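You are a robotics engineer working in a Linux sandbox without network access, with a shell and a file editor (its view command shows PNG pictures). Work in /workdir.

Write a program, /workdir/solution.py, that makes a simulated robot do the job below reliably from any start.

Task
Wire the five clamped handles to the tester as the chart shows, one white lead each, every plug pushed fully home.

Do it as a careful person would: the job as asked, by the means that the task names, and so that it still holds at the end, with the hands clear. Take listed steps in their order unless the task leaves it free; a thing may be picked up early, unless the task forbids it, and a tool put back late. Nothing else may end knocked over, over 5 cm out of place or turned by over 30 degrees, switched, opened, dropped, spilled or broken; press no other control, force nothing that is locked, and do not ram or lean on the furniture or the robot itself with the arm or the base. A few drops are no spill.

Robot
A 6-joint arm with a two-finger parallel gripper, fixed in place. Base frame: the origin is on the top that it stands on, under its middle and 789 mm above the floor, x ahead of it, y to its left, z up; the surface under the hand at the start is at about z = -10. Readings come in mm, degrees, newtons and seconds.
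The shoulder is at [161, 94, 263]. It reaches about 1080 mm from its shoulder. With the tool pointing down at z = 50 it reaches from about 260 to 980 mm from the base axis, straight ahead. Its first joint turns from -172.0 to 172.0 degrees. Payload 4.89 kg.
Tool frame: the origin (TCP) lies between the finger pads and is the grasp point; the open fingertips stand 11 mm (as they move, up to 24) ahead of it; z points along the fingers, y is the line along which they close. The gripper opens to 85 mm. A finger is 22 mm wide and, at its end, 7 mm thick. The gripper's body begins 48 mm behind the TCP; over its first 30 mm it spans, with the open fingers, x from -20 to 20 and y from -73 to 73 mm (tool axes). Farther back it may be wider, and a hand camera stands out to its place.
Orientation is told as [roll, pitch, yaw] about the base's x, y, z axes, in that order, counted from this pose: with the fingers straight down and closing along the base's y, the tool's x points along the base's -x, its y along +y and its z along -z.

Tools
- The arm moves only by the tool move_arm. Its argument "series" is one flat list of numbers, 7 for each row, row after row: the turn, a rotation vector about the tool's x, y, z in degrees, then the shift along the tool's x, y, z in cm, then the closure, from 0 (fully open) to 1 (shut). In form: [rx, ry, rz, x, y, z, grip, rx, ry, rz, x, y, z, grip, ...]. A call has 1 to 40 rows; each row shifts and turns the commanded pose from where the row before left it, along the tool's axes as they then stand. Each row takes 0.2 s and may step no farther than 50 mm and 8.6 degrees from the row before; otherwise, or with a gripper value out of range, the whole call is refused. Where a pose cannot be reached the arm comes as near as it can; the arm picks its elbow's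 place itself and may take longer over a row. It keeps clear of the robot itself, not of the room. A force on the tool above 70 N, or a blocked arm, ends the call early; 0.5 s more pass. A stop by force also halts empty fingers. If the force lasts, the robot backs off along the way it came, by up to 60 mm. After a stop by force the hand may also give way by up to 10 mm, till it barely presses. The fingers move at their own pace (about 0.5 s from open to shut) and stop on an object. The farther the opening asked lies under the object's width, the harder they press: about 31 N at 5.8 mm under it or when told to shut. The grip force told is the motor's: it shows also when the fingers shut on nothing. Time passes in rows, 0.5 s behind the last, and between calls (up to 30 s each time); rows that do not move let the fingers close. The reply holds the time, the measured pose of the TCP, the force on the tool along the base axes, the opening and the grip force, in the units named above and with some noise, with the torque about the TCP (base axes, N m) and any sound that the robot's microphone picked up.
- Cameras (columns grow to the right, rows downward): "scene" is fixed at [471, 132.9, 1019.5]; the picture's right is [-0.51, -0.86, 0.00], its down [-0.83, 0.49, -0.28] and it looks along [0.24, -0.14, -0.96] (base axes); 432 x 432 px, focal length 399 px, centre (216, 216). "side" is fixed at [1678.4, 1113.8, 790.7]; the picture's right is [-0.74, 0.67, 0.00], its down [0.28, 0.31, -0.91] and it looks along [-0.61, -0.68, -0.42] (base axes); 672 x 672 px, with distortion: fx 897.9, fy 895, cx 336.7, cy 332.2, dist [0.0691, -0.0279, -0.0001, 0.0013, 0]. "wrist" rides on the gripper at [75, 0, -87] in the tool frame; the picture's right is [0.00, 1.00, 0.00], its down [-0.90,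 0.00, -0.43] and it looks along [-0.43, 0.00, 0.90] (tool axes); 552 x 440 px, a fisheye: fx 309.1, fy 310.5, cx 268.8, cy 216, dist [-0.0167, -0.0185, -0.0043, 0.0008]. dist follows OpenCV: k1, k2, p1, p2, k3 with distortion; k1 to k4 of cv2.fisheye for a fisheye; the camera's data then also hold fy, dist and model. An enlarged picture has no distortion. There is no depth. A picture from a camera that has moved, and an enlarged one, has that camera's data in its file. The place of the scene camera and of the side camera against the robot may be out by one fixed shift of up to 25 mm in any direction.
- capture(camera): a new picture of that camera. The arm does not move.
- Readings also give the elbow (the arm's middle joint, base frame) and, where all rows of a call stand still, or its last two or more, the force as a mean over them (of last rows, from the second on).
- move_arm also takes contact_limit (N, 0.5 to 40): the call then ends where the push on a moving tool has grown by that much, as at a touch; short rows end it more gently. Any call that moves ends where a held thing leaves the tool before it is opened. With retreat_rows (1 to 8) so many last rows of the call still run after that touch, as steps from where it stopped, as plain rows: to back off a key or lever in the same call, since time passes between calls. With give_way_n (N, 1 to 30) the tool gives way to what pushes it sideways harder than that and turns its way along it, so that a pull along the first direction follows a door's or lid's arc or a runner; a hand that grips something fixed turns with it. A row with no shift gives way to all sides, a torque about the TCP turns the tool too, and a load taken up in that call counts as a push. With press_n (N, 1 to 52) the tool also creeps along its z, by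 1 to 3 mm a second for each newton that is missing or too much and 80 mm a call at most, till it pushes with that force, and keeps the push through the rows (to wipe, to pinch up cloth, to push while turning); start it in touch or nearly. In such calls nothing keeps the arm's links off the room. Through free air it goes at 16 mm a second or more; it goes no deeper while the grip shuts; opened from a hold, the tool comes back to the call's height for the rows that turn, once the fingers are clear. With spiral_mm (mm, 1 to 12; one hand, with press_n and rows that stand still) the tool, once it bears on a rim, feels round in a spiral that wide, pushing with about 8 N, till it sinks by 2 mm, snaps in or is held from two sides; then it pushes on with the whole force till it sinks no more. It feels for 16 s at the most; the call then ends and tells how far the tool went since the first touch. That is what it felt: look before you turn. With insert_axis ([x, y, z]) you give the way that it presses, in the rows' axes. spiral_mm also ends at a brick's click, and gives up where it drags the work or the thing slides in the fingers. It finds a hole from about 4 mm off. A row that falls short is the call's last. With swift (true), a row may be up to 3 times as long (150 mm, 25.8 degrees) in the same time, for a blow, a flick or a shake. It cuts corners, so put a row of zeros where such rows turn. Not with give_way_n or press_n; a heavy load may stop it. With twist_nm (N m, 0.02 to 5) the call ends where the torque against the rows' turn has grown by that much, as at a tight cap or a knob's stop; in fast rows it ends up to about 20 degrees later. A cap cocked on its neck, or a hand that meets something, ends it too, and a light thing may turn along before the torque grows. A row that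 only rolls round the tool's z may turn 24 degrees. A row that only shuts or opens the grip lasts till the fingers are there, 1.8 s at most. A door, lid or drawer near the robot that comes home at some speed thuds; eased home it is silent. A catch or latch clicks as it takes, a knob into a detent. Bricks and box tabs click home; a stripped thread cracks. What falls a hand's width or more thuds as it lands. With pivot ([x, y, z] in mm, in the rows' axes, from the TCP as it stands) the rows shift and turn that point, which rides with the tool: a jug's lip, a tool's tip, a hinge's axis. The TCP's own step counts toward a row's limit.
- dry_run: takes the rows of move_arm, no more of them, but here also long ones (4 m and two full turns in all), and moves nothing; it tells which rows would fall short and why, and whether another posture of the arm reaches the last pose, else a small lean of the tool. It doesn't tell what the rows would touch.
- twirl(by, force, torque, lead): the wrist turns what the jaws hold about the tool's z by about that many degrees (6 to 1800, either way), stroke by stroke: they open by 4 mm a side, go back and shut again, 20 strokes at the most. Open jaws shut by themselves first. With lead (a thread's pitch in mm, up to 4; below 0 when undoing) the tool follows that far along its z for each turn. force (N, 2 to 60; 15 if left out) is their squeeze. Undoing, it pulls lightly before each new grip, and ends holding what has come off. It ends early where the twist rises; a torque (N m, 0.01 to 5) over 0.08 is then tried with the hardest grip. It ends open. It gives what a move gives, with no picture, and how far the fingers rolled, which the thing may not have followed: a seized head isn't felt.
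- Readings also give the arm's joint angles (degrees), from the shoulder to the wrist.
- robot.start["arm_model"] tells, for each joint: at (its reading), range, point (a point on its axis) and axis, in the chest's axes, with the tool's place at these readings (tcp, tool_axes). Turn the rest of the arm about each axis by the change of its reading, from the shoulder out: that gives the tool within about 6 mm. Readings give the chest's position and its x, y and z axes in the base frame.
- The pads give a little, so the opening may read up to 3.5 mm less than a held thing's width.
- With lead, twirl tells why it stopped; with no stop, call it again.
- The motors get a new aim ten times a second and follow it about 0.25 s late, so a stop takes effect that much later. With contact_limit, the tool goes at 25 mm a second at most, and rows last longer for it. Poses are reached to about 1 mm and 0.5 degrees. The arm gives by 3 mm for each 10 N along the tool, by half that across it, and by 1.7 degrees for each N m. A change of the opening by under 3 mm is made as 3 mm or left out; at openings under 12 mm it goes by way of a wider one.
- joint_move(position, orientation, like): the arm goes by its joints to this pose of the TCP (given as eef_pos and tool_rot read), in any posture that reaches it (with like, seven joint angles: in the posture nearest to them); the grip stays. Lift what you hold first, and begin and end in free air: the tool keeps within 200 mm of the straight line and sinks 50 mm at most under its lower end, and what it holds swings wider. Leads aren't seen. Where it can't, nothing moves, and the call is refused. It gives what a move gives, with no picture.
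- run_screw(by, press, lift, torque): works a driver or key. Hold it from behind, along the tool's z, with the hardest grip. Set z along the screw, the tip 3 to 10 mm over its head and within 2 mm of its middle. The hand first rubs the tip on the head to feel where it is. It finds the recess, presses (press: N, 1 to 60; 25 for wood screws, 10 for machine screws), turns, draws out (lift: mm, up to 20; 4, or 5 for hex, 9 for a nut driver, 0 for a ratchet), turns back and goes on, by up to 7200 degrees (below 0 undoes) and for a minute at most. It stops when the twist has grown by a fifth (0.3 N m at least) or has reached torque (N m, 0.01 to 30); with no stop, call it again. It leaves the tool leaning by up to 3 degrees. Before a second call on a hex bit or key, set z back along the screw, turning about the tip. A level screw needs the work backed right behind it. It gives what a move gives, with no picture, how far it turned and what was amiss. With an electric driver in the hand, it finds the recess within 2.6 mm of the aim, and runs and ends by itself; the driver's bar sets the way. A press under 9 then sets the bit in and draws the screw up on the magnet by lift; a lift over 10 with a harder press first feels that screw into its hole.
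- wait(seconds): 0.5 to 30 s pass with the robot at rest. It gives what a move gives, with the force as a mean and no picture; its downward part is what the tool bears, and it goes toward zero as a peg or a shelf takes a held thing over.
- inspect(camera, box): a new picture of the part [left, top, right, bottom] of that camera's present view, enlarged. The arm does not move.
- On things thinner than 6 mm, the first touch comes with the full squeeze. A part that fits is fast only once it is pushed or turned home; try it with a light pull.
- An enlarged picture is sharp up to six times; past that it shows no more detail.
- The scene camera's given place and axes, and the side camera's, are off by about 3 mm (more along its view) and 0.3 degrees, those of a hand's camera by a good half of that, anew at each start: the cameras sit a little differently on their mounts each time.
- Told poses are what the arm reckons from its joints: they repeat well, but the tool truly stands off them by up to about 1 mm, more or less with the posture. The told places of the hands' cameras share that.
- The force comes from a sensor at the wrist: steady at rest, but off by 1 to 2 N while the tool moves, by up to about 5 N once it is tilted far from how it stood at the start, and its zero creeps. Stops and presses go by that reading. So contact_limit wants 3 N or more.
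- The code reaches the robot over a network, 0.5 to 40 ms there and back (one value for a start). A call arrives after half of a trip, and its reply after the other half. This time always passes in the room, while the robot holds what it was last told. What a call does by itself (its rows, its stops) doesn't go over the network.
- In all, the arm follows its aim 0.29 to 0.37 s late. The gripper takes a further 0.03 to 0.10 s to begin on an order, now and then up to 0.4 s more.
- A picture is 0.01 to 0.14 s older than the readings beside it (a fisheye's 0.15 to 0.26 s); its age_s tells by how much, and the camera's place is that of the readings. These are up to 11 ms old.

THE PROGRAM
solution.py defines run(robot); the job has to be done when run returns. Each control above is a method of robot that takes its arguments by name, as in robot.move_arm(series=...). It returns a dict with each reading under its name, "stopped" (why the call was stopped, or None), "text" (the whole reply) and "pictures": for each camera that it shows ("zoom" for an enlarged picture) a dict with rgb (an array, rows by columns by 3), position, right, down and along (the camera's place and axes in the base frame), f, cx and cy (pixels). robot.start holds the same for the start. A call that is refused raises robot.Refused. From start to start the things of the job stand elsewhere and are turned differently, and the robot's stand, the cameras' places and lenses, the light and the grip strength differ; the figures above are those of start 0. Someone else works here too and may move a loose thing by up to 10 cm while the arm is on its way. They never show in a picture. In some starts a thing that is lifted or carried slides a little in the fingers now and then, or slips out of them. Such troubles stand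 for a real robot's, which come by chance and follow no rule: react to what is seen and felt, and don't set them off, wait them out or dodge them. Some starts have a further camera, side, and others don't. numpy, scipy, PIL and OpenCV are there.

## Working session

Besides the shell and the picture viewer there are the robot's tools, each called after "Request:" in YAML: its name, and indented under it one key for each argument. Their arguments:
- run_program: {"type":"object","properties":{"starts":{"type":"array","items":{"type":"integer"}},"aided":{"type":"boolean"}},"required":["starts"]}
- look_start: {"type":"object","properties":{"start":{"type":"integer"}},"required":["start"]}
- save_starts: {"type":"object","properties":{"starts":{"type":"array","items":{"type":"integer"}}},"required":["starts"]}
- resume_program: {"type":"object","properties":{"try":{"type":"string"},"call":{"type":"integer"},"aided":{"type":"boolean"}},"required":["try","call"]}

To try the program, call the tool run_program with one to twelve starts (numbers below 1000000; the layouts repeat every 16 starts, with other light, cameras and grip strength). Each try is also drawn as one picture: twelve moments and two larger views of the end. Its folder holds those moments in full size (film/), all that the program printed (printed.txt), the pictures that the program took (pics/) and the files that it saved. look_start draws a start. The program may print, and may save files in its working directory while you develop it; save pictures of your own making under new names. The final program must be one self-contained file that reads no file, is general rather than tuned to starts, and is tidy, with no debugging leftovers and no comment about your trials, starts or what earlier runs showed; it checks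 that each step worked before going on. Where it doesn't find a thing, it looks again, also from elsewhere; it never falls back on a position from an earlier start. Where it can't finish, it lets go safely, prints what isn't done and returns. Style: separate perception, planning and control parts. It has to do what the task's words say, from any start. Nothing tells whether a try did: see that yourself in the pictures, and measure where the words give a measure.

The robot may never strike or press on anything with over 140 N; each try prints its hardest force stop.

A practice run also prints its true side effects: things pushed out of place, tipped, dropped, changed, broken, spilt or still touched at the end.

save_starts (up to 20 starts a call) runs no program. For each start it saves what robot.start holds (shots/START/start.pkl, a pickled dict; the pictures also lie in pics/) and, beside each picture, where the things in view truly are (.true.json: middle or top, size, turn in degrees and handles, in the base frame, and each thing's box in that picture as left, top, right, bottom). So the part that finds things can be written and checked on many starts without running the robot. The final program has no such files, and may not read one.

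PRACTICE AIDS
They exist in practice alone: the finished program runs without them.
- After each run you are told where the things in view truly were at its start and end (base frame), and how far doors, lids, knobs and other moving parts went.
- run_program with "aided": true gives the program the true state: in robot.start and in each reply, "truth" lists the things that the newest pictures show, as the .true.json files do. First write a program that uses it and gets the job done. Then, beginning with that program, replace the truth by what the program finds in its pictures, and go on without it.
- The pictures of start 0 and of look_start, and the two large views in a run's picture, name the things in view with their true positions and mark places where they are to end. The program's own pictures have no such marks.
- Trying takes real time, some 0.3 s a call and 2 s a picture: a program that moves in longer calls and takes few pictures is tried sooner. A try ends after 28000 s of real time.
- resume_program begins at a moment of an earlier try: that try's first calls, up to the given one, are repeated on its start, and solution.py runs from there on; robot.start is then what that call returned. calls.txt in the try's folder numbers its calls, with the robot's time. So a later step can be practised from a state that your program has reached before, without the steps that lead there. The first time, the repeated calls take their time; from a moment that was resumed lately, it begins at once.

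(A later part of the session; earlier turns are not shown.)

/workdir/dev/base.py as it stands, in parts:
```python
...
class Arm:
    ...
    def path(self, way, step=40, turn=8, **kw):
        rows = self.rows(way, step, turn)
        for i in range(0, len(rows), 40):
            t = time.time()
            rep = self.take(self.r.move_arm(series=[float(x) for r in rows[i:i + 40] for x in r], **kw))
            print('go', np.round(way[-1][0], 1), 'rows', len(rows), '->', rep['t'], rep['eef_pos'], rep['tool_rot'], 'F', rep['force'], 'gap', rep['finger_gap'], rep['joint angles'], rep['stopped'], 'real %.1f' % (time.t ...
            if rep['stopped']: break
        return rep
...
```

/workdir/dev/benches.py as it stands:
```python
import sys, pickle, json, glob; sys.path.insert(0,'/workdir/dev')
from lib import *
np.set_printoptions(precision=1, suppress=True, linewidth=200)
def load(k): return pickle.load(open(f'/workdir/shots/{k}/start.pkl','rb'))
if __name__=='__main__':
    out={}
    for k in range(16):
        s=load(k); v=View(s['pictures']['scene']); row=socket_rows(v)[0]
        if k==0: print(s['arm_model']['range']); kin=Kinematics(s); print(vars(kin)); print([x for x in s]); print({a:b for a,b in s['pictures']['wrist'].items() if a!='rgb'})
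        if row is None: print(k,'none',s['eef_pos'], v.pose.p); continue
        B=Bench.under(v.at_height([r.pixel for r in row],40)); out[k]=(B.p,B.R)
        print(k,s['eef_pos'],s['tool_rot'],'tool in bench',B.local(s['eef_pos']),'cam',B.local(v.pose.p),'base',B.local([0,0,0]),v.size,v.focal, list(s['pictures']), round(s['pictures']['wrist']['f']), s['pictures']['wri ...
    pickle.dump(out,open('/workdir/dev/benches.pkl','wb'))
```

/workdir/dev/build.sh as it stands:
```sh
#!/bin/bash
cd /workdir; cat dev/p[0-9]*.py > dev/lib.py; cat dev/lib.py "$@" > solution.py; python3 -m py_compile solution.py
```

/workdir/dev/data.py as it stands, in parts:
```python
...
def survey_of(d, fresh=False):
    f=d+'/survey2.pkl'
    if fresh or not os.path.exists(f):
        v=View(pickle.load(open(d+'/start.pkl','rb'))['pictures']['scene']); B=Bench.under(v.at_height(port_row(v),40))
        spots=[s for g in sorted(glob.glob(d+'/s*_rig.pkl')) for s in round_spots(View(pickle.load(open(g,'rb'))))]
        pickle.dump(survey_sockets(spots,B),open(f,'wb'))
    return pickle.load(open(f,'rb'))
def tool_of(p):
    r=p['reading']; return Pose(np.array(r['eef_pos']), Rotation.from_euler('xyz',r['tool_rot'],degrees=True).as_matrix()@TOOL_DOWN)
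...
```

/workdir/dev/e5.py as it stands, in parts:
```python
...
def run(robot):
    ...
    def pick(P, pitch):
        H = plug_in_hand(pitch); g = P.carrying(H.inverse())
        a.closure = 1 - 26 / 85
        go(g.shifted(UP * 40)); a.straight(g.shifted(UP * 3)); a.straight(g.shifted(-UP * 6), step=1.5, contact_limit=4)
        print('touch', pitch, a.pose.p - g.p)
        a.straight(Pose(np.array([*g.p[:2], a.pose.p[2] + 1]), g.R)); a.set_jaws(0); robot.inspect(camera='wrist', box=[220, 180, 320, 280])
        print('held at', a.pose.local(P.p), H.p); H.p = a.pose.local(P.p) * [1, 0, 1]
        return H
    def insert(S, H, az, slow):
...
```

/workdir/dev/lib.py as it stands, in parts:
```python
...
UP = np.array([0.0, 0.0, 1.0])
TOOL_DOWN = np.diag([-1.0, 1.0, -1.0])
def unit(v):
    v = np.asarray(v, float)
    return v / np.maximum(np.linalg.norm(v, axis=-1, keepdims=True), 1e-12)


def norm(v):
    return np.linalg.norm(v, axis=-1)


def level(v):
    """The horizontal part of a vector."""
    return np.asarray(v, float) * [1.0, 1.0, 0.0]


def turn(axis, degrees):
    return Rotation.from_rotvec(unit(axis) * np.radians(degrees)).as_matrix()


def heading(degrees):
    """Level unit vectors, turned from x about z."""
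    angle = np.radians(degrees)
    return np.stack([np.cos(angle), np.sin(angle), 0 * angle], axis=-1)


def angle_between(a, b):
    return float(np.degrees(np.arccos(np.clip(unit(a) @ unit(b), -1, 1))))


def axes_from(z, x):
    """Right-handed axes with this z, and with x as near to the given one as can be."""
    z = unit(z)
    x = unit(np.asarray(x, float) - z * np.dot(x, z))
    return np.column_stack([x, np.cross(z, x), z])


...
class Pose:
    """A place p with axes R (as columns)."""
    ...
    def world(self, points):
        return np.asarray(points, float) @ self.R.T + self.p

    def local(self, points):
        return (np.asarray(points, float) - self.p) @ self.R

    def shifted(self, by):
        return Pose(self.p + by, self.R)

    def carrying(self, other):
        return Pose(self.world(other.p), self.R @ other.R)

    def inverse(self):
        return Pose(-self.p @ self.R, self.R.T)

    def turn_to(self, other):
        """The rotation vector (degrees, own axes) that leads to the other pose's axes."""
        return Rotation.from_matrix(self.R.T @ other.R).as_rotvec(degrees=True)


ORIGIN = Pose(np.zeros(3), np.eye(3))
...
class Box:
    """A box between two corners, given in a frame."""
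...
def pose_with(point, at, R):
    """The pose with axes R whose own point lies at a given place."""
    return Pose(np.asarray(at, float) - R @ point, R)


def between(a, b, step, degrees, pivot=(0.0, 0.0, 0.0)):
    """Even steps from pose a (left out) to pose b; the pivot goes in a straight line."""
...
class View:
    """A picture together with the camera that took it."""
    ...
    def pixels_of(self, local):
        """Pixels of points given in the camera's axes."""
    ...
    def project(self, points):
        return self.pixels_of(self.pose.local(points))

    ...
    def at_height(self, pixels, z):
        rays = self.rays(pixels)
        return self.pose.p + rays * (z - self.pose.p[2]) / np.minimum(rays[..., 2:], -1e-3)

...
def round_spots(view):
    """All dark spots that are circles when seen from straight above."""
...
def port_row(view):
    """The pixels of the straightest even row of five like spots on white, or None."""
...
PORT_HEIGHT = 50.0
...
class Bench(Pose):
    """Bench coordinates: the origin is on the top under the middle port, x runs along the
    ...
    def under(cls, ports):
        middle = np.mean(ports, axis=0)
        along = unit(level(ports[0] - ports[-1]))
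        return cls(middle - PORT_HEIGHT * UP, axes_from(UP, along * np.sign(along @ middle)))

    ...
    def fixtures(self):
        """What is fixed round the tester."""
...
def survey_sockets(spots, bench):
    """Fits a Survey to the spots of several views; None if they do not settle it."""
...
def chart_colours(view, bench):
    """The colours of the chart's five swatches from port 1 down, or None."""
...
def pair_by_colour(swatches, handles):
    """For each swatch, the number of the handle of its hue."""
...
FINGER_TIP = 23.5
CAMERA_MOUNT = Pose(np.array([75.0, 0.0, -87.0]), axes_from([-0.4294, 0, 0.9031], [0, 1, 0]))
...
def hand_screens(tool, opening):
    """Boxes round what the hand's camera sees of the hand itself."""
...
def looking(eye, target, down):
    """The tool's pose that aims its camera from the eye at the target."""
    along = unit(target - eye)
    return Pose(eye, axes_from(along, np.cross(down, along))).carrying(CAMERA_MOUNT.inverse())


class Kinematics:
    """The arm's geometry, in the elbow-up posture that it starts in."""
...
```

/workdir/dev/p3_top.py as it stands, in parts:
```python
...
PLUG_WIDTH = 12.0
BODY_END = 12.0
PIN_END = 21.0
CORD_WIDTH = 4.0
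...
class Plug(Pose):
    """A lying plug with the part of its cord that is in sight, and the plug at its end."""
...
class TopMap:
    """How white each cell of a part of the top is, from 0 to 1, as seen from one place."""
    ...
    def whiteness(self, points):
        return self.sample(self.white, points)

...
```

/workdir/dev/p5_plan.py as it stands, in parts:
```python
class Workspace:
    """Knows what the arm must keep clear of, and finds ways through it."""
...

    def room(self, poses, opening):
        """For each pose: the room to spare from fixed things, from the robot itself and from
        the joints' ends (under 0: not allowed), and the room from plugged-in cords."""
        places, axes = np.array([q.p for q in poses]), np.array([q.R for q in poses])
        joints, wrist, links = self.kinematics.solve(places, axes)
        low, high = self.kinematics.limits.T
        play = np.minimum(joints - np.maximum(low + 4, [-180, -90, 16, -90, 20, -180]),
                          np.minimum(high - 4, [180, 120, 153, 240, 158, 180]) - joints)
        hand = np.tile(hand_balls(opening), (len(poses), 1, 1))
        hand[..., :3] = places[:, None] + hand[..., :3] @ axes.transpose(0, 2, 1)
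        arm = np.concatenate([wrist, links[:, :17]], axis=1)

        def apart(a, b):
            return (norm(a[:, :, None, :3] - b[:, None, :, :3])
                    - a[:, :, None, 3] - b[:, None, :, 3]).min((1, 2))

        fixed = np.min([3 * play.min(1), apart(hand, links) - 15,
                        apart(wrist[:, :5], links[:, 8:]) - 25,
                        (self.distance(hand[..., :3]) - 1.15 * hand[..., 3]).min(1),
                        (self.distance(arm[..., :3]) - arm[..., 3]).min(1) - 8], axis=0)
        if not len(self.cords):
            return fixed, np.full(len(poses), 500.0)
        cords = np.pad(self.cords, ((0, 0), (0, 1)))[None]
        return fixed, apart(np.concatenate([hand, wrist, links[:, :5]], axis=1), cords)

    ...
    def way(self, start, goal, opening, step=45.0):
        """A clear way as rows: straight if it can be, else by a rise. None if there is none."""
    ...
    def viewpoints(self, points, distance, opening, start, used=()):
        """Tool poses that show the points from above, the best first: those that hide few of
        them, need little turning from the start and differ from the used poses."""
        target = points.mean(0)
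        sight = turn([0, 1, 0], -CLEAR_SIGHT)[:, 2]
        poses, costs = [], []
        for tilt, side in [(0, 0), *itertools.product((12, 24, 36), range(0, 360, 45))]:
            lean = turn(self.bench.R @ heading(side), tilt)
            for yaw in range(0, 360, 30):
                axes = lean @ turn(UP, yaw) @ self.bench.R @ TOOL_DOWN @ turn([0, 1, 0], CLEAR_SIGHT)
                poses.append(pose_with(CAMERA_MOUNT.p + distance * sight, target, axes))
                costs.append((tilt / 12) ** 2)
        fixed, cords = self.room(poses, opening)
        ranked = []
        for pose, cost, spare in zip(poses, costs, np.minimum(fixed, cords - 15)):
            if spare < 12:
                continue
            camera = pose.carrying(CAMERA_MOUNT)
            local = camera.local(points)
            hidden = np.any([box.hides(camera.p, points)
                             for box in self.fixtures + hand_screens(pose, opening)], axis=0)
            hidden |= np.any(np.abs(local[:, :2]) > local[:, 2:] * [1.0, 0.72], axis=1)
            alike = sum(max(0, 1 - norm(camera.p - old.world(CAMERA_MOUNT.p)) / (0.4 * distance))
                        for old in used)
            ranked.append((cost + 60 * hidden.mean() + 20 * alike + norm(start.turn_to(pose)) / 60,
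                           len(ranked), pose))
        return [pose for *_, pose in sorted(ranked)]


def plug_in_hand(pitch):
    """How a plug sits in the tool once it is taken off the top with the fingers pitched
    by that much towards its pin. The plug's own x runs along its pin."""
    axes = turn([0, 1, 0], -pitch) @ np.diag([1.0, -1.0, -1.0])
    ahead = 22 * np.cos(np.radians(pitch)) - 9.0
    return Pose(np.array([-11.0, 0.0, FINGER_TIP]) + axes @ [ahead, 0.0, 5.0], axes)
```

View /workdir/v/a.png

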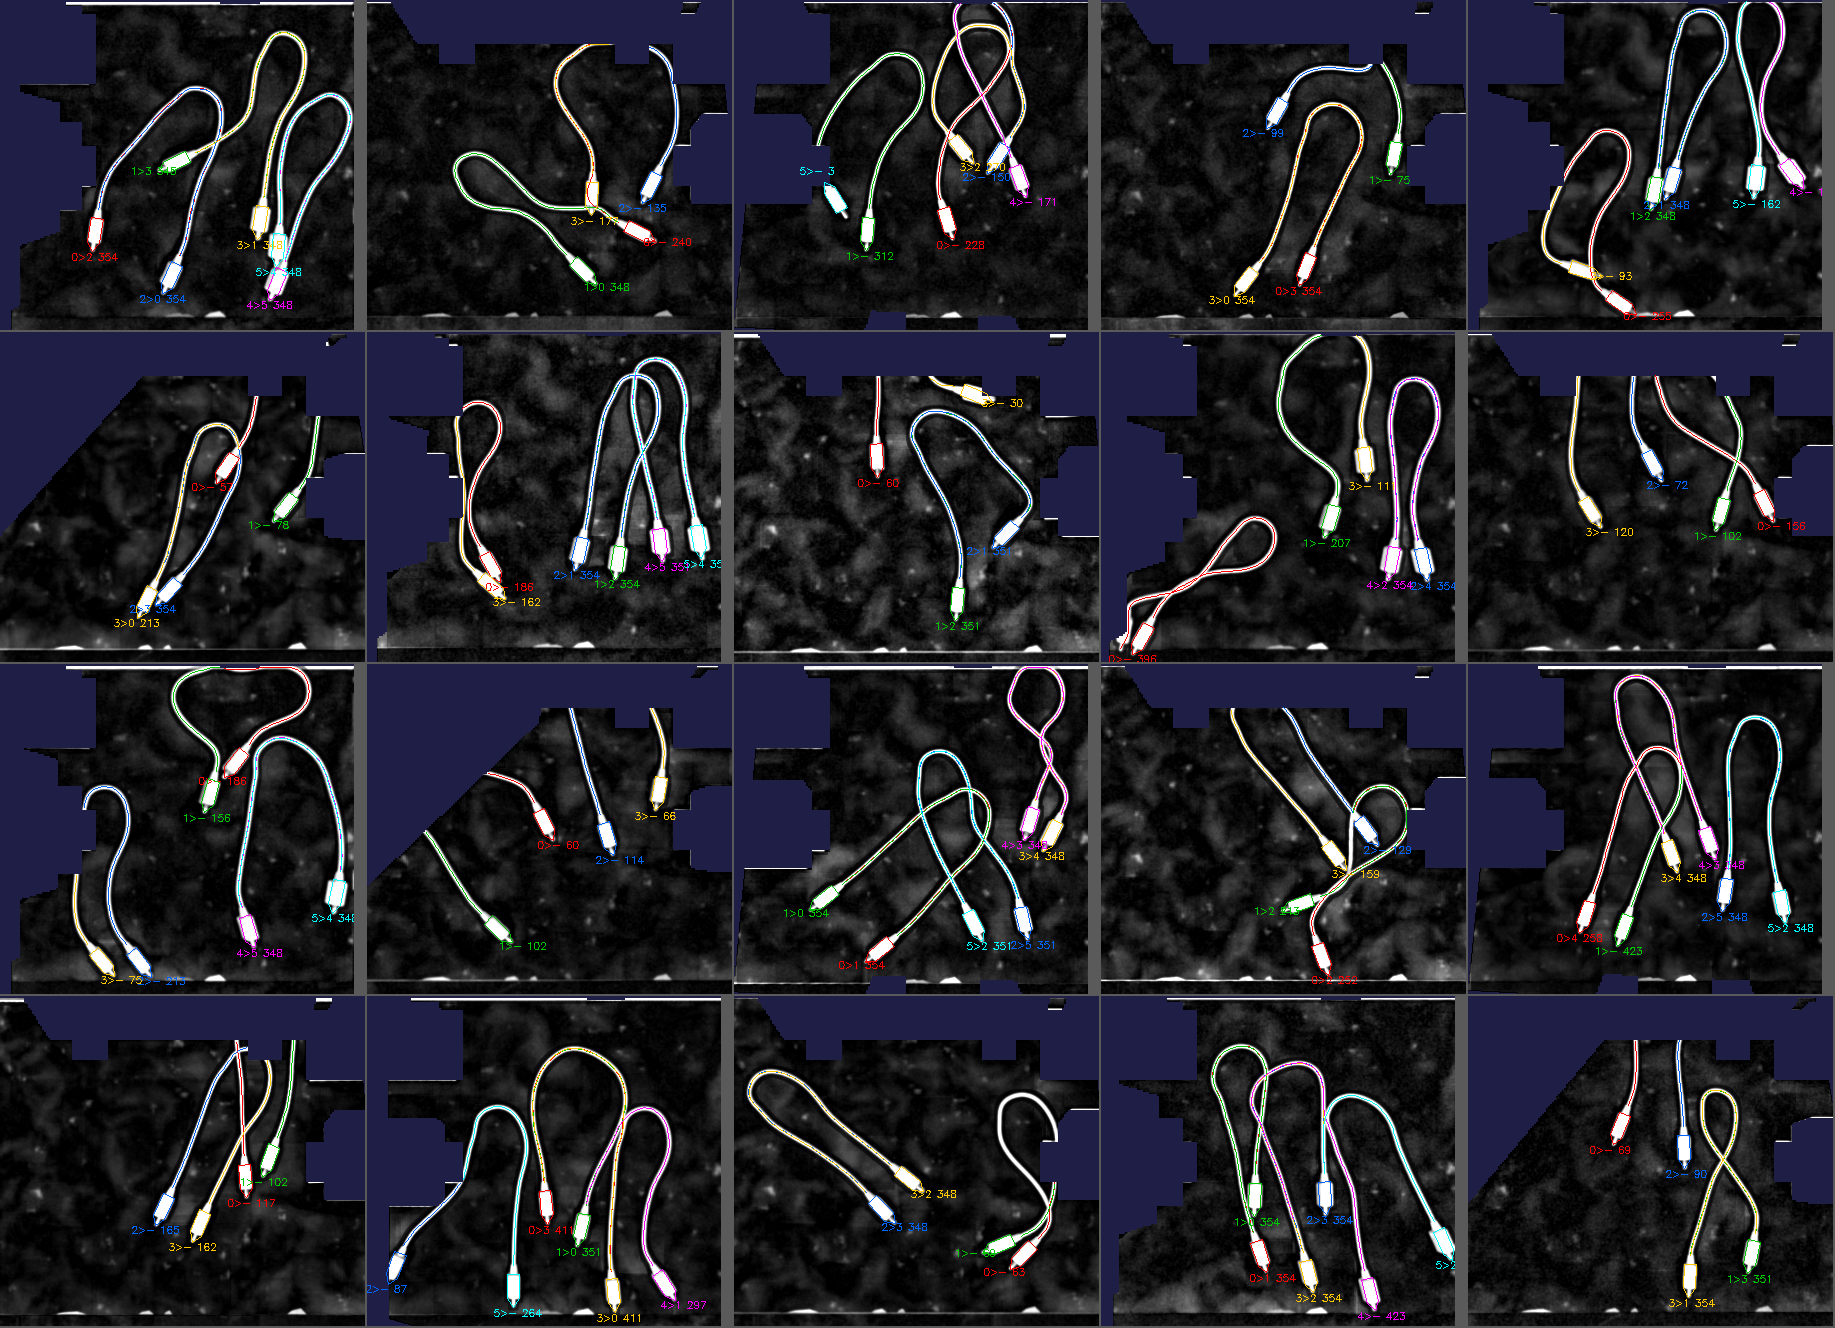

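```bash
cd /workdir && cat >> dev/p3_top.py <<'EOF'
# ---- a plug from close by ------------------------------------------------------------

def face_on(view, plug, xs, ys, z):
    """The picture resampled on a grid in the plug's frame: rows are y, columns are x."""
    x, y = np.meshgrid(xs, ys)
    return view.colours(plug.world(np.stack([x, y, z + 0 * x], axis=-1))).astype(np.float32)


def nose_up(view, plug):
    """How steeply a lying plug's pin rises, told by how its body widens towards the camera.

    Returns the angle, or 0 where the body's edges are not clean."""
    xs, ys = np.arange(-8.5, 8.6, 0.25), np.arange(-9, 9.01, 0.04)
    red = face_on(view, plug, xs, ys, 4.0)[..., 0]
    rise = ndimage.gaussian_filter(red, (2.5, 1), order=(1, 0))
    middle, slopes = len(ys) // 2, []
    for edge in (ys[rise[:middle].argmax(0)], ys[middle + rise[middle:].argmin(0)]):
        slope, offset = np.polyfit(xs, edge, 1)
        if np.std(edge - slope * xs - offset) > 0.05:
            return 0.0
        slopes.append(slope)
    height = plug.local(view.pose.p)[2] - 4.0
    return float(np.degrees(np.arctan((slopes[1] - slopes[0]) * height / PLUG_WIDTH)))


def resting(plug, angle):
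    """The pose of a plug that lies with its pin raised by that angle."""
    lift = 10 * abs(np.sin(np.radians(angle)))
    return Pose(plug.p + lift * UP, plug.R @ turn([0, 1, 0], -angle))


def plug_advance(view, plug):
    """How far a plug that faces the camera stands ahead of this pose along its pin, found by
    its outline; and how plain that outline is, from 0 to 1."""
    cell = 0.1
    xs, ys = np.arange(-26, 32, cell), np.arange(-10, 10, cell)
    image = face_on(view, plug, xs, ys, 4.0)
    d_x, d_y = (ndimage.gaussian_filter(image, (1.2, 1.2, 0), order=order)
                for order in ((0, 1, 0), (1, 0, 0)))
    corner = [(10 + 2 * c, 4 + 2 * s, c, s) for c, s, _ in heading(np.arange(0, 81, 10))]
    outline = corner + [(-x, y, -c, s) for x, y, c, s in corner[2:]]
    outline += [(BODY_END, y, 1, 0) for y in np.arange(0.5, 4, 0.5)]
    outline += [(x, 2.65, 0, 1) for x in np.arange(13, 18)]
    x, y, c, s = np.array(outline + [(x, -y, c, -s) for x, y, c, s in outline]).T
    ahead, aside, scale = (grid.reshape(-1, 1) for grid in np.meshgrid(
        np.arange(-10, 10, 0.1), np.arange(-1.5, 1.6, 0.1), (0.94, 0.97, 1.0, 1.03)))
    at = (np.rint((scale * y + aside - ys[0]) / cell).astype(int),
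          np.rint((scale * x + ahead - xs[0]) / cell).astype(int))
    across = norm(d_x[at] * c[:, None] + d_y[at] * s[:, None])
    along = norm(d_y[at] * c[:, None] - d_x[at] * s[:, None])
    scores = (np.maximum(across - along, 0) / (across + 3)).mean(1)
    return float(ahead[scores.argmax(), 0]), float(scores.max())


EOF
python3 - <<'EOF'
p='/workdir/dev/p5_plan.py'; s=open(p).read()
a=s.index("def plug_in_hand(")
s=s[:a]
s=s.replace('''        fixed, cords = self.room(poses, opening)
        ranked = []''','''        fixed, cords = self.room(poses, opening)
        screens, ranked = self.fixtures + self.cord_space(), []''').replace("for box in self.fixtures + hand_screens(pose, opening)], axis=0)","for box in screens + hand_screens(pose, opening)], axis=0)")
s=s.replace('''    def room(self''','''    def add_cord(self, port, handle):
        """Notes the arch that a wired lead is likely to make."""
        share = np.linspace(0, 1, 9)[:, None]
        arch = np.linspace(port, handle, 9) + (30 + 320 * share * (1 - share)) * UP
        self.cords = np.vstack([self.cords, arch])

    def cord_space(self):
        if not len(self.cords):
            return []
        cords = self.bench.local(self.cords)
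        return [Box(self.bench, cords.min(0) - 30, cords.max(0) + 30)]

    def room(self''')
open(p,'w').write(s)
EOF
cat > dev/p5b_grasp.py <<'EOF'
# ---- grasps and routes ---------------------------------------------------------------

OPENING = 26.0
SLANT = 45.0            # a plug is plugged in with the fingers at this angle to its pin
LANE = 105.0            # leads are laid out along this line in front of the tester
HANGING = 430.0         # held this high, a lead hangs free
FRONT = ((-370, 45), (230, 178))
NEAR_END = ((-480, -115), (-115, 178))
FAR_END = ((130, -150), (434, 178))


def spread(bench, area, count=9):
    """A grid of points over an area of the top."""
    xs, ys = np.linspace(*area, count).T
    return bench.world([(x, y, PLUG_WIDTH / 2) for x in xs for y in ys])


def fingers_at(pitch, lean=0.0, opening=OPENING):
    """The tool's pose, in the frame of a lying plug, with the fingers round its body and their
    lowest corner on the top. They point ahead by pitch and sideways by lean."""
    axes = turn([1, 0, 0], lean) @ turn([0, 1, 0], -pitch) @ np.diag([1.0, -1.0, -1.0])
    corners = np.array([(x, y * (opening / 2 + 7), FINGER_TIP) for x in (-11, 11) for y in (-1, 1)])
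    grip = np.array([-11 * np.clip(pitch / SLANT, -1, 1), 0.0, FINGER_TIP])
    tool = pose_with(grip, [-6.5 * pitch / SLANT, 0.0, 0.0], axes)
    return tool.shifted(-UP * (tool.world(corners)[:, 2].min() + PLUG_WIDTH / 2))


@dataclass
class Grasp:
    """A way to take a lead off the top. The plug's pose in the tool is for laying it down."""
    tool: Pose
    held: Pose
    opening: float
    width: float
    clearance: float
    cost: float


def finger_sweep(opening, width):
    """Points of the top that the fingers pass as they close on a thing along x."""
    ys = np.linspace(width / 2 + 3, opening / 2 + 8, 6)
    return np.array([(x, side * y, 0) for x in np.linspace(-12, 12, 13) for y in ys
                     for side in (-1, 1)])


def in_the_way(top, plugs, points):
    """Whether one of the plugs, and whether anything at all, lies at the points."""
    bodies = [np.all(np.abs(plug.local(points)[:, :2]) < (BODY_END + 4, 7.5), axis=1).any()
              for plug in plugs]
    return any(bodies), (top.whiteness(points) > 0.6).sum() > 1


def moving_grasp(space, top, plugs, plug):
    """The best grasp of a plug, or failing that of its cord, for moving it; None if none."""
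    holds = [(plug.shifted(plug.R[:, 0] * x), PLUG_WIDTH, abs(x) / 7) for x in (0, -8, 8)]
    holds += [(Pose(plug.cord[i], axes_from(UP, plug.cord[i - 2] - plug.cord[i + 2])),
               CORD_WIDTH, 6 + i / 5) for i in range(5, min(len(plug.cord) - 2, 40), 4)]
    others, grasps = [other for other in plugs if other is not plug], []
    for (hold, width, cost), play in itertools.product(holds, (14, 8)):
        opening = width + play
        blocked, cluttered = in_the_way(top, others, hold.world(finger_sweep(opening, width)))
        if blocked or cluttered and width == CORD_WIDTH:
            continue
        for flip, pitch, lean in itertools.product((0, 180), (0, 15, -15, 30, -30, 45),
                                                   (0, 7, -7, 14, -14, 21, -21)):
            if width == CORD_WIDTH and abs(lean) > 7:
                continue
            frame = Pose(hold.p, hold.R @ turn(UP, flip))
            held = frame.carrying(fingers_at(pitch)).inverse().carrying(plug)
            grasps.append(Grasp(frame.carrying(fingers_at(pitch, lean, opening)), held, opening,
                                width, CORD_WIDTH * (cluttered and abs(lean) < 14),
                                cost + (play < 14) * (0.5 - abs(lean) / 14) + 2 * cluttered
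                                + (lean / 9) ** 2 + (pitch / 25) ** 2))
    if not grasps:
        return None
    fixed, cords = space.room([grasp.tool for grasp in grasps], OPENING)
    above = space.room([grasp.tool.shifted(30 * UP) for grasp in grasps], OPENING)[0]
    for grasp, spare, cord_room in zip(grasps, np.minimum(fixed, above), cords):
        grasp.cost += np.inf if spare < 1 else max(0, 6 - spare) / 2 + max(0, 25 - cord_room) / 10
    best = min(grasps, key=lambda grasp: grasp.cost)
    return best if best.cost < np.inf else None


def plugging_grasp(space, top, plugs, plug):
    """The slanted grasp with which a plug can be plugged in; None if there is no room for it."""
    fingers = fingers_at(SLANT)
    tool = plug.carrying(fingers)
    fixed, cords = space.room([tool, tool.shifted(40 * UP)], OPENING)
    sweep = plug.world(finger_sweep(OPENING, PLUG_WIDTH) - [6, 0, 0])
    if (fixed.min() < 3 or cords.min() < 15
            or any(in_the_way(top, [other for other in plugs if other is not plug], sweep))):
        return None
    return Grasp(tool, fingers.inverse(), OPENING, PLUG_WIDTH, 0.0, 0.0)


class Routes:
    """Plans where a held plug goes. Stations are (x, y, z, heading, dip) of the plug in bench
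    coordinates; at a dip of 90 the pin points down and the hand is on the heading's side."""

    def __init__(self, space, held):
        self.space, self.bench, self.held = space, space.bench, held

    def tool(self, x, y, z, angle, dip=0.0):
        plug = Pose(np.array([x, y, z], float), turn(UP, angle) @ turn([0, 1, 0], dip))
        return self.bench.carrying(plug).carrying(self.held.inverse())

    def best(self, start, options, step=30.0):
        """The rows of the roomiest of several lists of tool poses, the earlier preferred."""
        best, most = None, -np.inf
        for rank, stations in enumerate(options):
            if self.space.room(stations, PLUG_WIDTH)[0].min() < 0:
                continue
            rows = self.space.sweep([start] + stations, step)
            fixed, cords = self.space.room(rows, PLUG_WIDTH)
            merit = (np.minimum(fixed, 20).mean() + min(fixed.min(), 8)
                     + np.minimum(cords, 30).mean() / 2 - rank / 4)
            if fixed.min() >= 0 and merit > most:
                best, most = rows, merit
        return best

    def aloft(self, start):
        """Draws a lead out and up until it hangs over the lane."""
        x, y, _ = self.bench.local(start.p)
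        x = np.clip(x, -240, 210)
        outward = np.cross(level(start.p), UP)
        upright = axes_from(-UP, start.R[:, 0])
        return self.best(start, [
            [Pose(self.bench.world([x, max(y, LANE), 150]), axes_from(-UP, start.R[:, 0])),
             Pose(self.bench.world([x, LANE, HANGING + 20]), turn(outward, lean) @ upright)]
            for lean in (0, 15, 30, 45)])

    def lay_out(self, start, tail, head):
        """Lays a hanging lead along the lane, its held plug turned towards the tester."""
        def stations(angle):
            slope = [(0, HANGING), (0.12, 330), (0.5, 190), (1, 30)]
            return [self.tool(tail + share * (head - tail), LANE, z, angle) for share, z in slope]

        return self.best(start, [stations(angle) for angle in (-55, -70, -40)])

    def shift(self, start, x, angles):
        """Takes a plug to a place in the lane, low over the top."""
        return self.best(start, [[self.tool(x, LANE, 30, angle)] for angle in angles])

    def to_port(self, start, port):
        """The hand turns high above the cord, which thus trails clear of it, and dips last."""
        x, y, z = self.bench.local(port) + (PIN_END + 6) * UP
        return self.best(start, [
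            [self.tool(x - 50, LANE, 170, -90), self.tool(x - 50, 90, 200, 170, 20),
             self.tool(x - 40, 70, 160, angle + 20, 80), self.tool(x - 10, 25, z + 5, angle, 90),
             self.tool(x, y, z, angle, 90)] for angle in (90, 80, 100, 70)])

    def to_handle(self, start, port, handle):
        """Up in front of the wired leads, over them, and to the handle from behind."""
        x, y, z = self.bench.local(handle) + (PIN_END + 6) * UP
        origin = self.bench.local(port)[0]
        options = []
        for angle, height in itertools.product((-90, -80, -100, -70, -60), (290, 320)):
            back_x, back_y, _ = [x, y, 0] + 20 * heading(angle)
            options.append([self.tool(origin - 60, 80, 200, -100),
                            self.tool((origin + x) / 2, -10, 330, angle, 45),
                            self.tool(back_x, back_y, height, angle, 90),
                            self.tool(back_x, back_y, z + 5, angle, 90),
                            self.tool(x, y, z, angle, 90)])
        return self.best(start, options)


def free_lane(bench, clutter):
    """The stretch of the lane, round the tester's middle, that is free of these points."""
    x, y, _ = bench.local(clutter).T
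    x = x[y > 60]
    return max(x[x < 0], default=-380.0), min(x[x >= 0], default=250.0)


EOF
cat > dev/p6_ctl.py <<'EOF'
# ======================================================================================
# Control
# ======================================================================================

FULL_OPENING = 85.0


class Setback(Exception):
    """A step did not work as planned."""


class Arm:
    """Moves the tool and keeps track of the commanded pose, from which all rows count."""

    def __init__(self, robot):
        self.robot = robot
        self.sounds = []
        self.note(robot.start)
        self.aim = self.pose
        self.opening = min(self.gap, FULL_OPENING)

    def note(self, reply):
        tilt = Rotation.from_euler("xyz", reply["tool_rot"], degrees=True).as_matrix()
        self.pose = Pose(np.array(reply["eef_pos"], float), tilt @ TOOL_DOWN)
        self.force = np.array(reply["force"], float)
        self.gap = reply["finger_gap"]
        self.sounds += [line for line in reply["text"].splitlines() if line.startswith("heard")]

    def follow(self, poses, still=0, **options):
        """Goes through the poses, one row each; returns why it stopped, or None."""
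        poses = list(poses)
        poses += [poses[-1] if poses else self.aim] * still
        closure = 1 - self.opening / FULL_OPENING
        for first in range(0, len(poses), 40):
            series, last = [], self.aim
            for pose in poses[first:first + 40]:
                series += [*last.turn_to(pose), *(last.local(pose.p) / 10), closure]
                last = pose
            reply = self.robot.move_arm(series=np.round(series, 5).tolist(), **options)
            self.note(reply)
            stopped = "out of reach" if "out of reach" in reply["text"] else reply["stopped"]
            self.aim = self.pose if stopped else last
            if stopped:
                return stopped
        return None

    def travel(self, rows, still=0, **options):
        """Follows planned rows through free air, where any stop is a setback."""
        if not rows:
            raise Setback("there is no clear way for the arm")
        stopped = self.follow(rows, still, **options)
        if stopped:
            raise Setback(f"the arm was stopped: {stopped}")
        if still >= 2:
            self.aim = self.pose

    def line(self, goal, step=40.0):
        return between(self.aim, goal, step, 8.0)

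    def shift(self, by, step=40.0, **options):
        self.travel(self.line(self.aim.shifted(by), step), **options)

    def settle(self, goal, tolerance=0.5):
        """Goes to a pose nearby and takes out what the joints' friction leaves over."""
        for _ in range(3):
            self.travel(self.line(goal, 15.0), still=2)
            if norm(self.pose.p - goal.p) < tolerance:
                return

    def feel(self, by, force=4.0):
        """Creeps on until it touches something; returns whether it did."""
        return self.follow(self.line(self.aim.shifted(by), 1.5), contact_limit=force) is not None

    def give(self, force):
        """How far the tool yields to a force."""
        along = self.pose.R[:, 2]
        return 0.15 * (force + along * (along @ force))

    def set_jaws(self, opening):
        self.opening = opening
        self.follow([], still=1)

    def holds(self, width):
        return self.opening == 0 and abs(self.gap - width) < 2.5


class HandCamera:
    """Takes enlarged pictures with the camera on the hand."""

    def __init__(self, robot, arm):
        self.robot, self.arm = robot, arm
        self.lens = View(robot.start["pictures"]["wrist"])
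        self.correction = ORIGIN

    def view_of(self, points):
        pixels = self.lens.pixels_of(self.arm.pose.carrying(CAMERA_MOUNT).local(points))
        pixels = np.clip(pixels, 0, self.lens.size)
        half = np.clip(np.ptp(pixels, axis=0) / 2 + 4, 46, self.lens.size / 2)
        middle = np.clip((pixels.min(0) + pixels.max(0)) / 2, half, self.lens.size - half)
        box = [int(edge) for edge in (*(middle - half), *(middle + half))]
        return View(self.robot.inspect(camera="wrist", box=box)["pictures"]["zoom"], self.correction)

    def close_up(self, plug):
        return self.view_of(plug.world([(x, y, 0) for x in (-20, 26) for y in (-12, 12)]))

    def map_of(self, bench, area, cell=1.0):
        (left, back), (right, front) = area
        edges = np.linspace(left, right, int((right - left) / 200) + 1 + (right - left < 200))
        views = [self.view_of(spread(bench, ((a, back), (b, front))))
                 for a, b in zip(edges, edges[1:])]
        screens = bench.fixtures() + hand_screens(self.arm.pose, self.arm.gap)
        return TopMap(views, bench, area, cell, screens)


EOF
cat > dev/p7_job.py <<'EOF'
class Job:
    """Does the wiring step by step, and checks each step."""

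    SURVEY_VIEWS = [((-20, -50, 480), (100, -50, 0), 0), ((0, -200, 480), (0, 40, 0), 90),
                    ((130, -50, 450), (-40, -20, 0), 135), ((0, 130, 420), (0, 0, 60), 90),
                    ((-120, 60, 450), (20, 0, 40), 65), ((-100, -170, 480), (40, 30, 0), 65),
                    ((100, 80, 430), (-20, 0, 40), 115), ((0, -50, 500), (0, 20, 0), 90)]
    CHART_VIEWS = [(-250, 140, 350), (-180, 170, 340), (-220, 100, 420)]

    def __init__(self, robot):
        self.robot, self.arm = robot, Arm(robot)
        self.camera = HandCamera(robot, self.arm)
        self.kinematics = Kinematics(robot.start)
        self.bench = self.space = None
        self.ports = self.handles = None        # handles in the order of their ports
        self.lying = {}                         # per area: its last map and the plugs in it
        self.failed_picks = []

    def go(self, goal, still=2):
        self.arm.travel(self.space.way(self.arm.aim, goal, self.arm.gap), still)

    # ---- getting to know the rig -----------------------------------------------------

    def use_bench(self, ports):
        self.bench = Bench.under(ports)
        self.space = Workspace(self.kinematics, self.bench)

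    def find_tester(self):
        """Finds the tester roughly with the scene camera, swinging the arm out of its way."""
        self.arm.shift(UP * (400 - self.arm.aim.p[2]))
        raised, view = self.arm.aim, View(self.robot.start["pictures"]["scene"])
        for swing in (None, 0, 30, -25):
            if swing is not None:
                goal = Pose(np.zeros(3), turn(UP, swing)).carrying(raised)
                self.arm.travel(self.arm.line(goal), still=2)
                view = View(self.robot.capture(camera="scene")["pictures"]["scene"])
            row = port_row(view)
            if row is not None:
                return self.use_bench(view.at_height(row, PORT_HEIGHT - 5))
        raise Setback("the tester was not found")

    def survey(self):
        """Measures the ten sockets with the hand camera and pairs them as the chart says."""
        spots, found = [], None
        rig = self.bench.world(list(itertools.product((-175, 175), (-135, 50), (50, 150))))
        for count, (eye, target, down) in enumerate(self.SURVEY_VIEWS, 1):
            self.go(looking(*self.bench.world([eye, target]), self.bench.R @ heading(down)))
            spots += round_spots(self.camera.view_of(rig))
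            found = count >= 4 and survey_sockets(spots, self.bench)
            if found:
                break
        if not found:
            raise Setback("the sockets were not found")
        self.use_bench(found.ports)
        self.camera.correction = found.correction
        self.ports = found.ports
        self.handles = found.handles[pair_by_colour(self.read_chart(), found.colours)]

    def read_chart(self):
        chart = self.bench.chart()
        corners = chart.world([(x, 0, z) for x in (-140, 140) for z in (0, 260)])
        for eye in self.CHART_VIEWS:
            pose = looking(self.bench.world(eye), chart.world([0, 0, 40]), self.bench.R[:, 1])
            if self.space.room([pose], self.arm.gap)[0][0] > 5:
                self.go(pose)
                colours = chart_colours(self.camera.view_of(corners), self.bench)
                if colours is not None:
                    return colours
        raise Setback("the chart could not be read")

    # ---- finding and moving leads ----------------------------------------------------

    def look_over(self, area, used=None):
        """Maps an area of the top; given the list of poses used so far, from a new one."""
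        used = [] if used is None else used
        self.arm.opening = OPENING
        used += self.space.viewpoints(spread(self.bench, area), 400, OPENING, self.arm.aim, used)[:1]
        self.go(used[-1])
        top = self.camera.map_of(self.bench, area)
        self.lying[area] = top, top.plugs()
        return self.lying[area]

    def choose_lead(self):
        """The plug to fetch next: easy to grasp, near the lane, and with a cord that is free."""
        choices = []
        for top, plugs in self.lying.values():
            for plug in plugs:
                grasp = moving_grasp(self.space, top, plugs, plug)
                if grasp:
                    ends = self.bench.local([end.p for end in (plug, plug.partner) if end])
                    cost = (grasp.cost + norm(ends[:, :2] - [-60, LANE]).min() / 25
                            + 6 * sum(norm(plug.p - place) < 25 for place in self.failed_picks))
                    choices.append((cost, len(choices), (top, plugs, plug)))
        return min(choices)[2] if choices else None

    def approach(self, sighting, planner):
        """Hovers over a plug until a close look agrees with the planned grasp.

        Returns the fresh sighting and its grasp, which is None where the planner has none."""
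        grasp = planner(self.space, *sighting)
        for _ in range(4):
            if grasp is None:
                break
            self.arm.opening = OPENING
            self.go(grasp.tool.shifted(30 * UP))
            place = self.bench.local(sighting[2].p)[:2]
            top = self.camera.map_of(self.bench, (place - 60, place + 60), 0.4)
            plugs = top.plugs()
            plug = min(plugs, key=lambda p: norm(p.p - sighting[2].p), default=None)
            if plug is None or norm(plug.p - sighting[2].p) > 20:
                raise Setback("the plug no longer lies where it was seen")
            sighting, planned = (top, plugs, plug), grasp
            grasp = planner(self.space, *sighting)
            if grasp and norm(grasp.tool.turn_to(planned.tool)) < 25:
                break
        return sighting, grasp

    def close_on(self, grasp):
        """Feels for the top with the open fingers and shuts them just above it."""
        arm = self.arm
        arm.opening = grasp.opening
        arm.travel(self.space.sweep([arm.aim, grasp.tool.shifted(18 * UP)], 20), still=2)
        arm.travel(arm.line(grasp.tool.shifted(14 * UP)))
        arm.feel(-20 * UP)
        height = (arm.pose.p - grasp.tool.p)[2]
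        if height > 7:
            raise Setback("the fingers came down on something")
        arm.follow(arm.line(grasp.tool.shifted(UP * (max(height, grasp.clearance or height) + 1))))
        arm.set_jaws(0)
        if not arm.holds(grasp.width):
            arm.set_jaws(grasp.opening)
            raise Setback("the fingers did not close on the lead alone")

    def put_down(self, held):
        """Sets the held plug on the top, lets go, and looks where it has come to lie."""
        arm = self.arm
        height = self.bench.local(arm.aim.world(held.p))[2] - PLUG_WIDTH / 2
        arm.shift(UP * (7 - height))
        arm.feel(-12 * UP)
        place = arm.pose.world(held.p)
        arm.follow([arm.pose.shifted(UP)])
        arm.set_jaws(OPENING)
        arm.shift(70 * UP, step=25, still=2)
        middle = self.bench.local(place)[:2]
        top = self.camera.map_of(self.bench, (middle - 60, middle + 60), 0.4)
        plugs = [plug for plug in top.plugs()]
        plug = min(plugs, key=lambda p: norm(p.p - place), default=None)
        if plug is None or norm(plug.p - place) > 40:
            raise Setback("the plug is not where it was put down")
        return top, plugs, plug

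    def carry(self, rows, width, **options):
        self.arm.travel(rows, **options)
        if not self.arm.holds(width):
            raise Setback("the lead slipped out of the fingers")

    def lay_out_lead(self, port):
        """Fetches a loose lead and lays it along the lane; returns the sighting of its head."""
        sighting = self.choose_lead()
        if sighting is None:
            raise Setback("no loose lead was found")
        chosen = sighting[2]
        self.failed_picks.append(chosen.p)
        clutter = [np.vstack([plug.p, plug.cord]) for _, plugs in self.lying.values()
                   for plug in plugs if plug not in (chosen, chosen.partner)]
        low, high = free_lane(self.bench, np.vstack([np.zeros((0, 3))] + clutter))
        head = min(max(self.bench.local(port)[0] + 70, low + 360), high - 50, 150)
        tail = min(max(head - 320, low + 50), head - 220)
        _, grasp = self.approach(sighting, moving_grasp)
        if grasp is None:
            raise Setback("there is no room to grasp the lead")
        self.close_on(grasp)
        routes = Routes(self.space, grasp.held)
        self.arm.shift(25 * UP, step=15)
        guard = {} if chosen.partner else {"contact_limit": 8}
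        self.carry(routes.aloft(self.arm.aim), grasp.width, **guard)
        self.carry(routes.lay_out(self.arm.aim, tail, head), grasp.width)
        self.failed_picks.pop()
        return self.put_down(grasp.held)

    def take_plug(self, sighting, x, angles):
        """Takes a plug in the slanted grasp, after turning it if need be; returns how it is held."""
        for _ in range(3):
            sighting, grasp = self.approach(sighting, plugging_grasp)
            if grasp:
                plug = sighting[2]
                lying = resting(plug, nose_up(self.camera.close_up(plug), plug))
                self.close_on(grasp)
                held = self.arm.pose.inverse().carrying(lying)
                flat = np.array([1.0, 0.0, 1.0])
                self.arm.shift(40 * UP, step=15)
                return Pose(held.p * flat, axes_from(held.R[:, 2] * flat, held.R[:, 0] * flat))
            sighting, grasp = self.approach(sighting, moving_grasp)
            if grasp is None:
                break
            self.close_on(grasp)
            self.arm.shift(24 * UP, step=15)
            self.carry(Routes(self.space, grasp.held).shift(self.arm.aim, x, angles), grasp.width)
            sighting = self.put_down(grasp.held)
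        raise Setback("there is no room to grasp the plug")

    def find_free_end(self, port):
        """The sighting of the plug whose cord runs to this port."""
        used = []
        for _ in range(3):
            top, plugs = self.look_over(FRONT, used)
            ends = [plug for plug in plugs if plug.partner is None and norm(plug.p - port) < 350]
            if ends:
                return top, plugs, min(ends, key=lambda plug: norm(level(plug.cord[-1] - port)))
        raise Setback("the lead's other plug was not found")

    # ---- plugging in -----------------------------------------------------------------

    def push_home(self, held, socket, rest):
        """Pushes ever harder while yielding sideways. Returns how deep the pin has gone and
        whether it was heard to snap in."""
        arm, heard, push = self.arm, len(self.arm.sounds), 4.0
        for _ in range(16):
            depth = (socket - arm.pose.carrying(held).world([PIN_END, 0, 0]))[2]
            snapped = any("snap" in sound for sound in arm.sounds[heard:])
            force = arm.force - rest
            centred = norm(level(force)) < 2 + 0.1 * force[2]
            if snapped or force[2] > 48 or (depth < 2.5 and force[2] > 13 and centred):
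                break
            push = min(max(push, force[2]) + (8 if depth > 2.5 else 4 * centred), 55)
            arm.follow(arm.line(arm.aim.shifted(arm.give(force - push * UP)), 1.5), still=1)
        arm.follow(arm.line(arm.aim.shifted(arm.give(arm.force - rest)), 5), still=1)
        return depth, snapped

    def plug_in(self, held, socket):
        """Plugs in the held plug, which hovers over the socket, and backs away from it."""
        arm = self.arm
        plug = arm.pose.carrying(held)
        advance, _ = plug_advance(self.camera.close_up(plug), plug)
        held = held.shifted(held.R[:, 0] * advance)
        outward = unit(level(plug.R[:, 2]))
        for offset in (0, -2.5, 2.5, -5, 5):
            over = Pose(socket + offset * outward + (PIN_END + 2) * UP, axes_from(outward, -UP))
            arm.settle(over.carrying(held.inverse()))
            rest = arm.force
            arm.feel(-12 * UP)
            depth, snapped = self.push_home(held, socket, rest)
            if depth > 3:
                break
            arm.shift(5 * UP)
        else:
            raise Setback("the pin did not find the socket")
        if not snapped:
            arm.set_jaws(20)
            arm.set_jaws(0)
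            depth, snapped = self.push_home(held, socket, rest)
        arm.set_jaws(OPENING)
        arm.shift(20 * outward + 8 * UP, step=12, still=2)
        home = Pose(socket + BODY_END * UP, over.R)
        advance, _ = plug_advance(self.camera.close_up(home), home)
        arm.shift(40 * outward + 25 * UP, step=20)
        return snapped, depth, advance

    def wire(self, number):
        port, handle = self.ports[number], self.handles[number]
        x = self.bench.local(port)[0]
        for area in (NEAR_END, FAR_END):
            if area not in self.lying or self.lying[area][1]:
                self.look_over(area)
        self.lying.pop(FRONT, None)
        held = self.take_plug(self.lay_out_lead(port), min(x + 50, 120), (-70, -90))
        self.carry(Routes(self.space, held).to_port(self.arm.aim, port), PLUG_WIDTH, still=2)
        self.plug_in(held, port)
        held = self.take_plug(self.find_free_end(port), x - 160, (-125, -110))
        self.carry(Routes(self.space, held).to_handle(self.arm.aim, port, handle), PLUG_WIDTH, still=2)
        self.plug_in(held, handle)
        self.space.add_cord(port, handle)


def run(robot):
    job = Job(robot)
    job.find_tester()
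    job.survey()
    for number in range(5):
        job.wire(number)
EOF
cat > dev/dbg.py <<'EOF'


# ------------------------------------------------------------------ development harness
import pickle, time, builtins, functools, sys
np.set_printoptions(precision=1, suppress=True, linewidth=200)
def print(*a):
    with open('log.txt', 'a') as f: builtins.print(*a, file=f)
SKIP = ('t', 'eef_pos', 'tool_rot', 'force', 'moment', 'finger_gap', 'grip_force', 'joint angles', 'elbow', 'mean force', 'stops so far', 'hardest press of base, trunk or arm so far', 'chest position', 'chest axes', "joints allow a turn about the tool's z of")
class Spy:
    me = None; job = None
    def __init__(s, r):
        s.r = r; s.start = r.start; s.Refused = r.Refused; s.n = 0; s.last = r.start; s.t0 = time.time(); s.tag = ''; s.truth = r.start.get('truth'); Spy.me = s; s.cams = {}
        pickle.dump(r.start, open('start.pkl', 'wb'))
    def __getattr__(s, name):
        f = getattr(s.r, name)
        def g(**kw):
            rep = f(**kw); s.n += 1
            if rep.get('truth') is not None: s.truth = rep['truth']
            if name in ('inspect', 'capture'):
                pic = dict(list(rep['pictures'].values())[0]); pic['rgb'] = np.array(pic['rgb']); pic['truth'] = rep.get('truth'); pic['kw'] = kw
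                pic['reading'] = {k: s.last.get(k) for k in ('eef_pos', 'tool_rot', 'finger_gap', 'joint angles', 't')}
                fr = sys._getframe(1)
                while fr.f_code.co_name in ('view_of', 'map_of', 'close_up', '<listcomp>', 'side', 'w', 'watch'): fr = fr.f_back
                s.file = 's%03d_%s_%s.pkl' % (s.n, kw['camera'], fr.f_code.co_name); pickle.dump(pic, open(s.file, 'wb'))
            elif 'eef_pos' in rep:
                s.last = rep; B = Spy.job and Spy.job.bench or ORIGIN
                extra = [l.split('; the commanded')[0].replace('the force on the tool changed by as much as was asked', 'touch') for l in rep['text'].split('\n') if l.split(':')[0] not in SKIP]
                print('      #%d t%.1f r%.0f n%d' % (s.n, rep['t'], time.time() - s.t0, len(kw.get('series', [])) // 7), kw.get('contact_limit', ''), B.local(rep['eef_pos']), 'F', np.array(rep['force']) @ B.R, 'g', rep['finger_gap'], 'J6', rep['joint angles'][-1], *extra)
            return rep
        return g
    def plugs(s): return [t for t in s.truth or [] if t['name'] == 'white plug']
    def side(s, P, half, cam='side'):
        if cam not in s.cams:
            try: s.cams[cam] = View(s.start['pictures'].get(cam) or s.capture(camera=cam)['pictures'][cam])
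            except Exception: s.cams[cam] = None
        v = s.cams[cam]
        if v is None: return
        half = min(half * v.focal[0] / norm(v.pose.p - P), v.size.min() / 2); u, w = np.clip(v.project(P), half, v.size - half)
        return s.inspect(camera=cam, box=[int(u - half), int(w - half), int(u + half), int(w + half)])
def show(x):
    B = Spy.job and Spy.job.bench or ORIGIN
    if isinstance(x, Plug): return 'Plug(%s %.0f cord%d%s)' % (B.local(x.p)[:2], np.degrees(np.arctan2(*(x.R[:, 0] @ B.R)[1::-1])), 0 if x.cord is None else 3 * len(x.cord), '+' if x.partner else '')
    if isinstance(x, Grasp): return 'Grasp(z%s w%d o%d c%d cost%.1f)' % (x.tool.R[:, 2] @ B.R, x.width, x.opening, x.clearance, x.cost)
    if isinstance(x, Pose): return 'Pose(%s %.1f)' % (x.p, angle_between(x.R[:, 0], UP))
    if isinstance(x, (list, tuple)): return '[%d]' % len(x) if len(x) > 7 else '(' + ' '.join(show(y) for y in x) + ')'
    if isinstance(x, (float, np.floating)): return '%.2f' % x
    if isinstance(x, (np.ndarray, int, str, bool, np.bool_, np.integer, type(None))): return str(x)
    return '.'
DEPTH = [0]
def watch(owner, name, after=None, enter=False):
    f = owner[name] if isinstance(owner, dict) else getattr(owner, name)
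    def w(*a, **k):
        pad = ' ' * DEPTH[0]
        if enter: print(pad + '>' + name, '@%d' % Spy.me.n)
        DEPTH[0] += 1; t = time.process_time()
        try: r = f(*a, **k)
        except Setback as e:
            if not hasattr(e, 'told'): e.told = 1; print(pad + '!!SETBACK', name, '@%d' % Spy.me.n, e); overview()
            raise
        finally: DEPTH[0] -= 1
        print(pad + '<' + name, '@%d' % Spy.me.n, show(r), (after and after(a, r)) or '', 'cpu%.1f' % (time.process_time() - t) if time.process_time() - t > 1 and not enter else '')
        return r
    if isinstance(owner, dict): owner[name] = w
    else: setattr(owner, name, w)
def overview(*_):
    if Spy.job.bench and PICTURES:
        Spy.me.side(Spy.job.bench.world([0, 0, 130]), 330); Spy.me.side(Spy.job.bench.world([0, 0, 80]), 330, 'scene')
def true_plug(a, r):
    plug = a[1]; pickle.dump((plug.p, plug.R, r), open(Spy.me.file + '.arg', 'wb'))
    T = Spy.me.plugs()
    if T: t = min(T, key=lambda t: norm(plug.p - t['centre'])); return 'TRUE %s tilt %s' % (plug.local(t['centre']), t.get('tilt'))
def keep(a, r):
    j = Spy.job; pickle.dump((j.ports, j.handles, j.camera.correction.p, j.camera.correction.R), open('rig.pkl', 'wb'))
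    return '%s %s' % (j.bench.local(j.handles)[:, 0], j.camera.correction.p)
PICTURES = True
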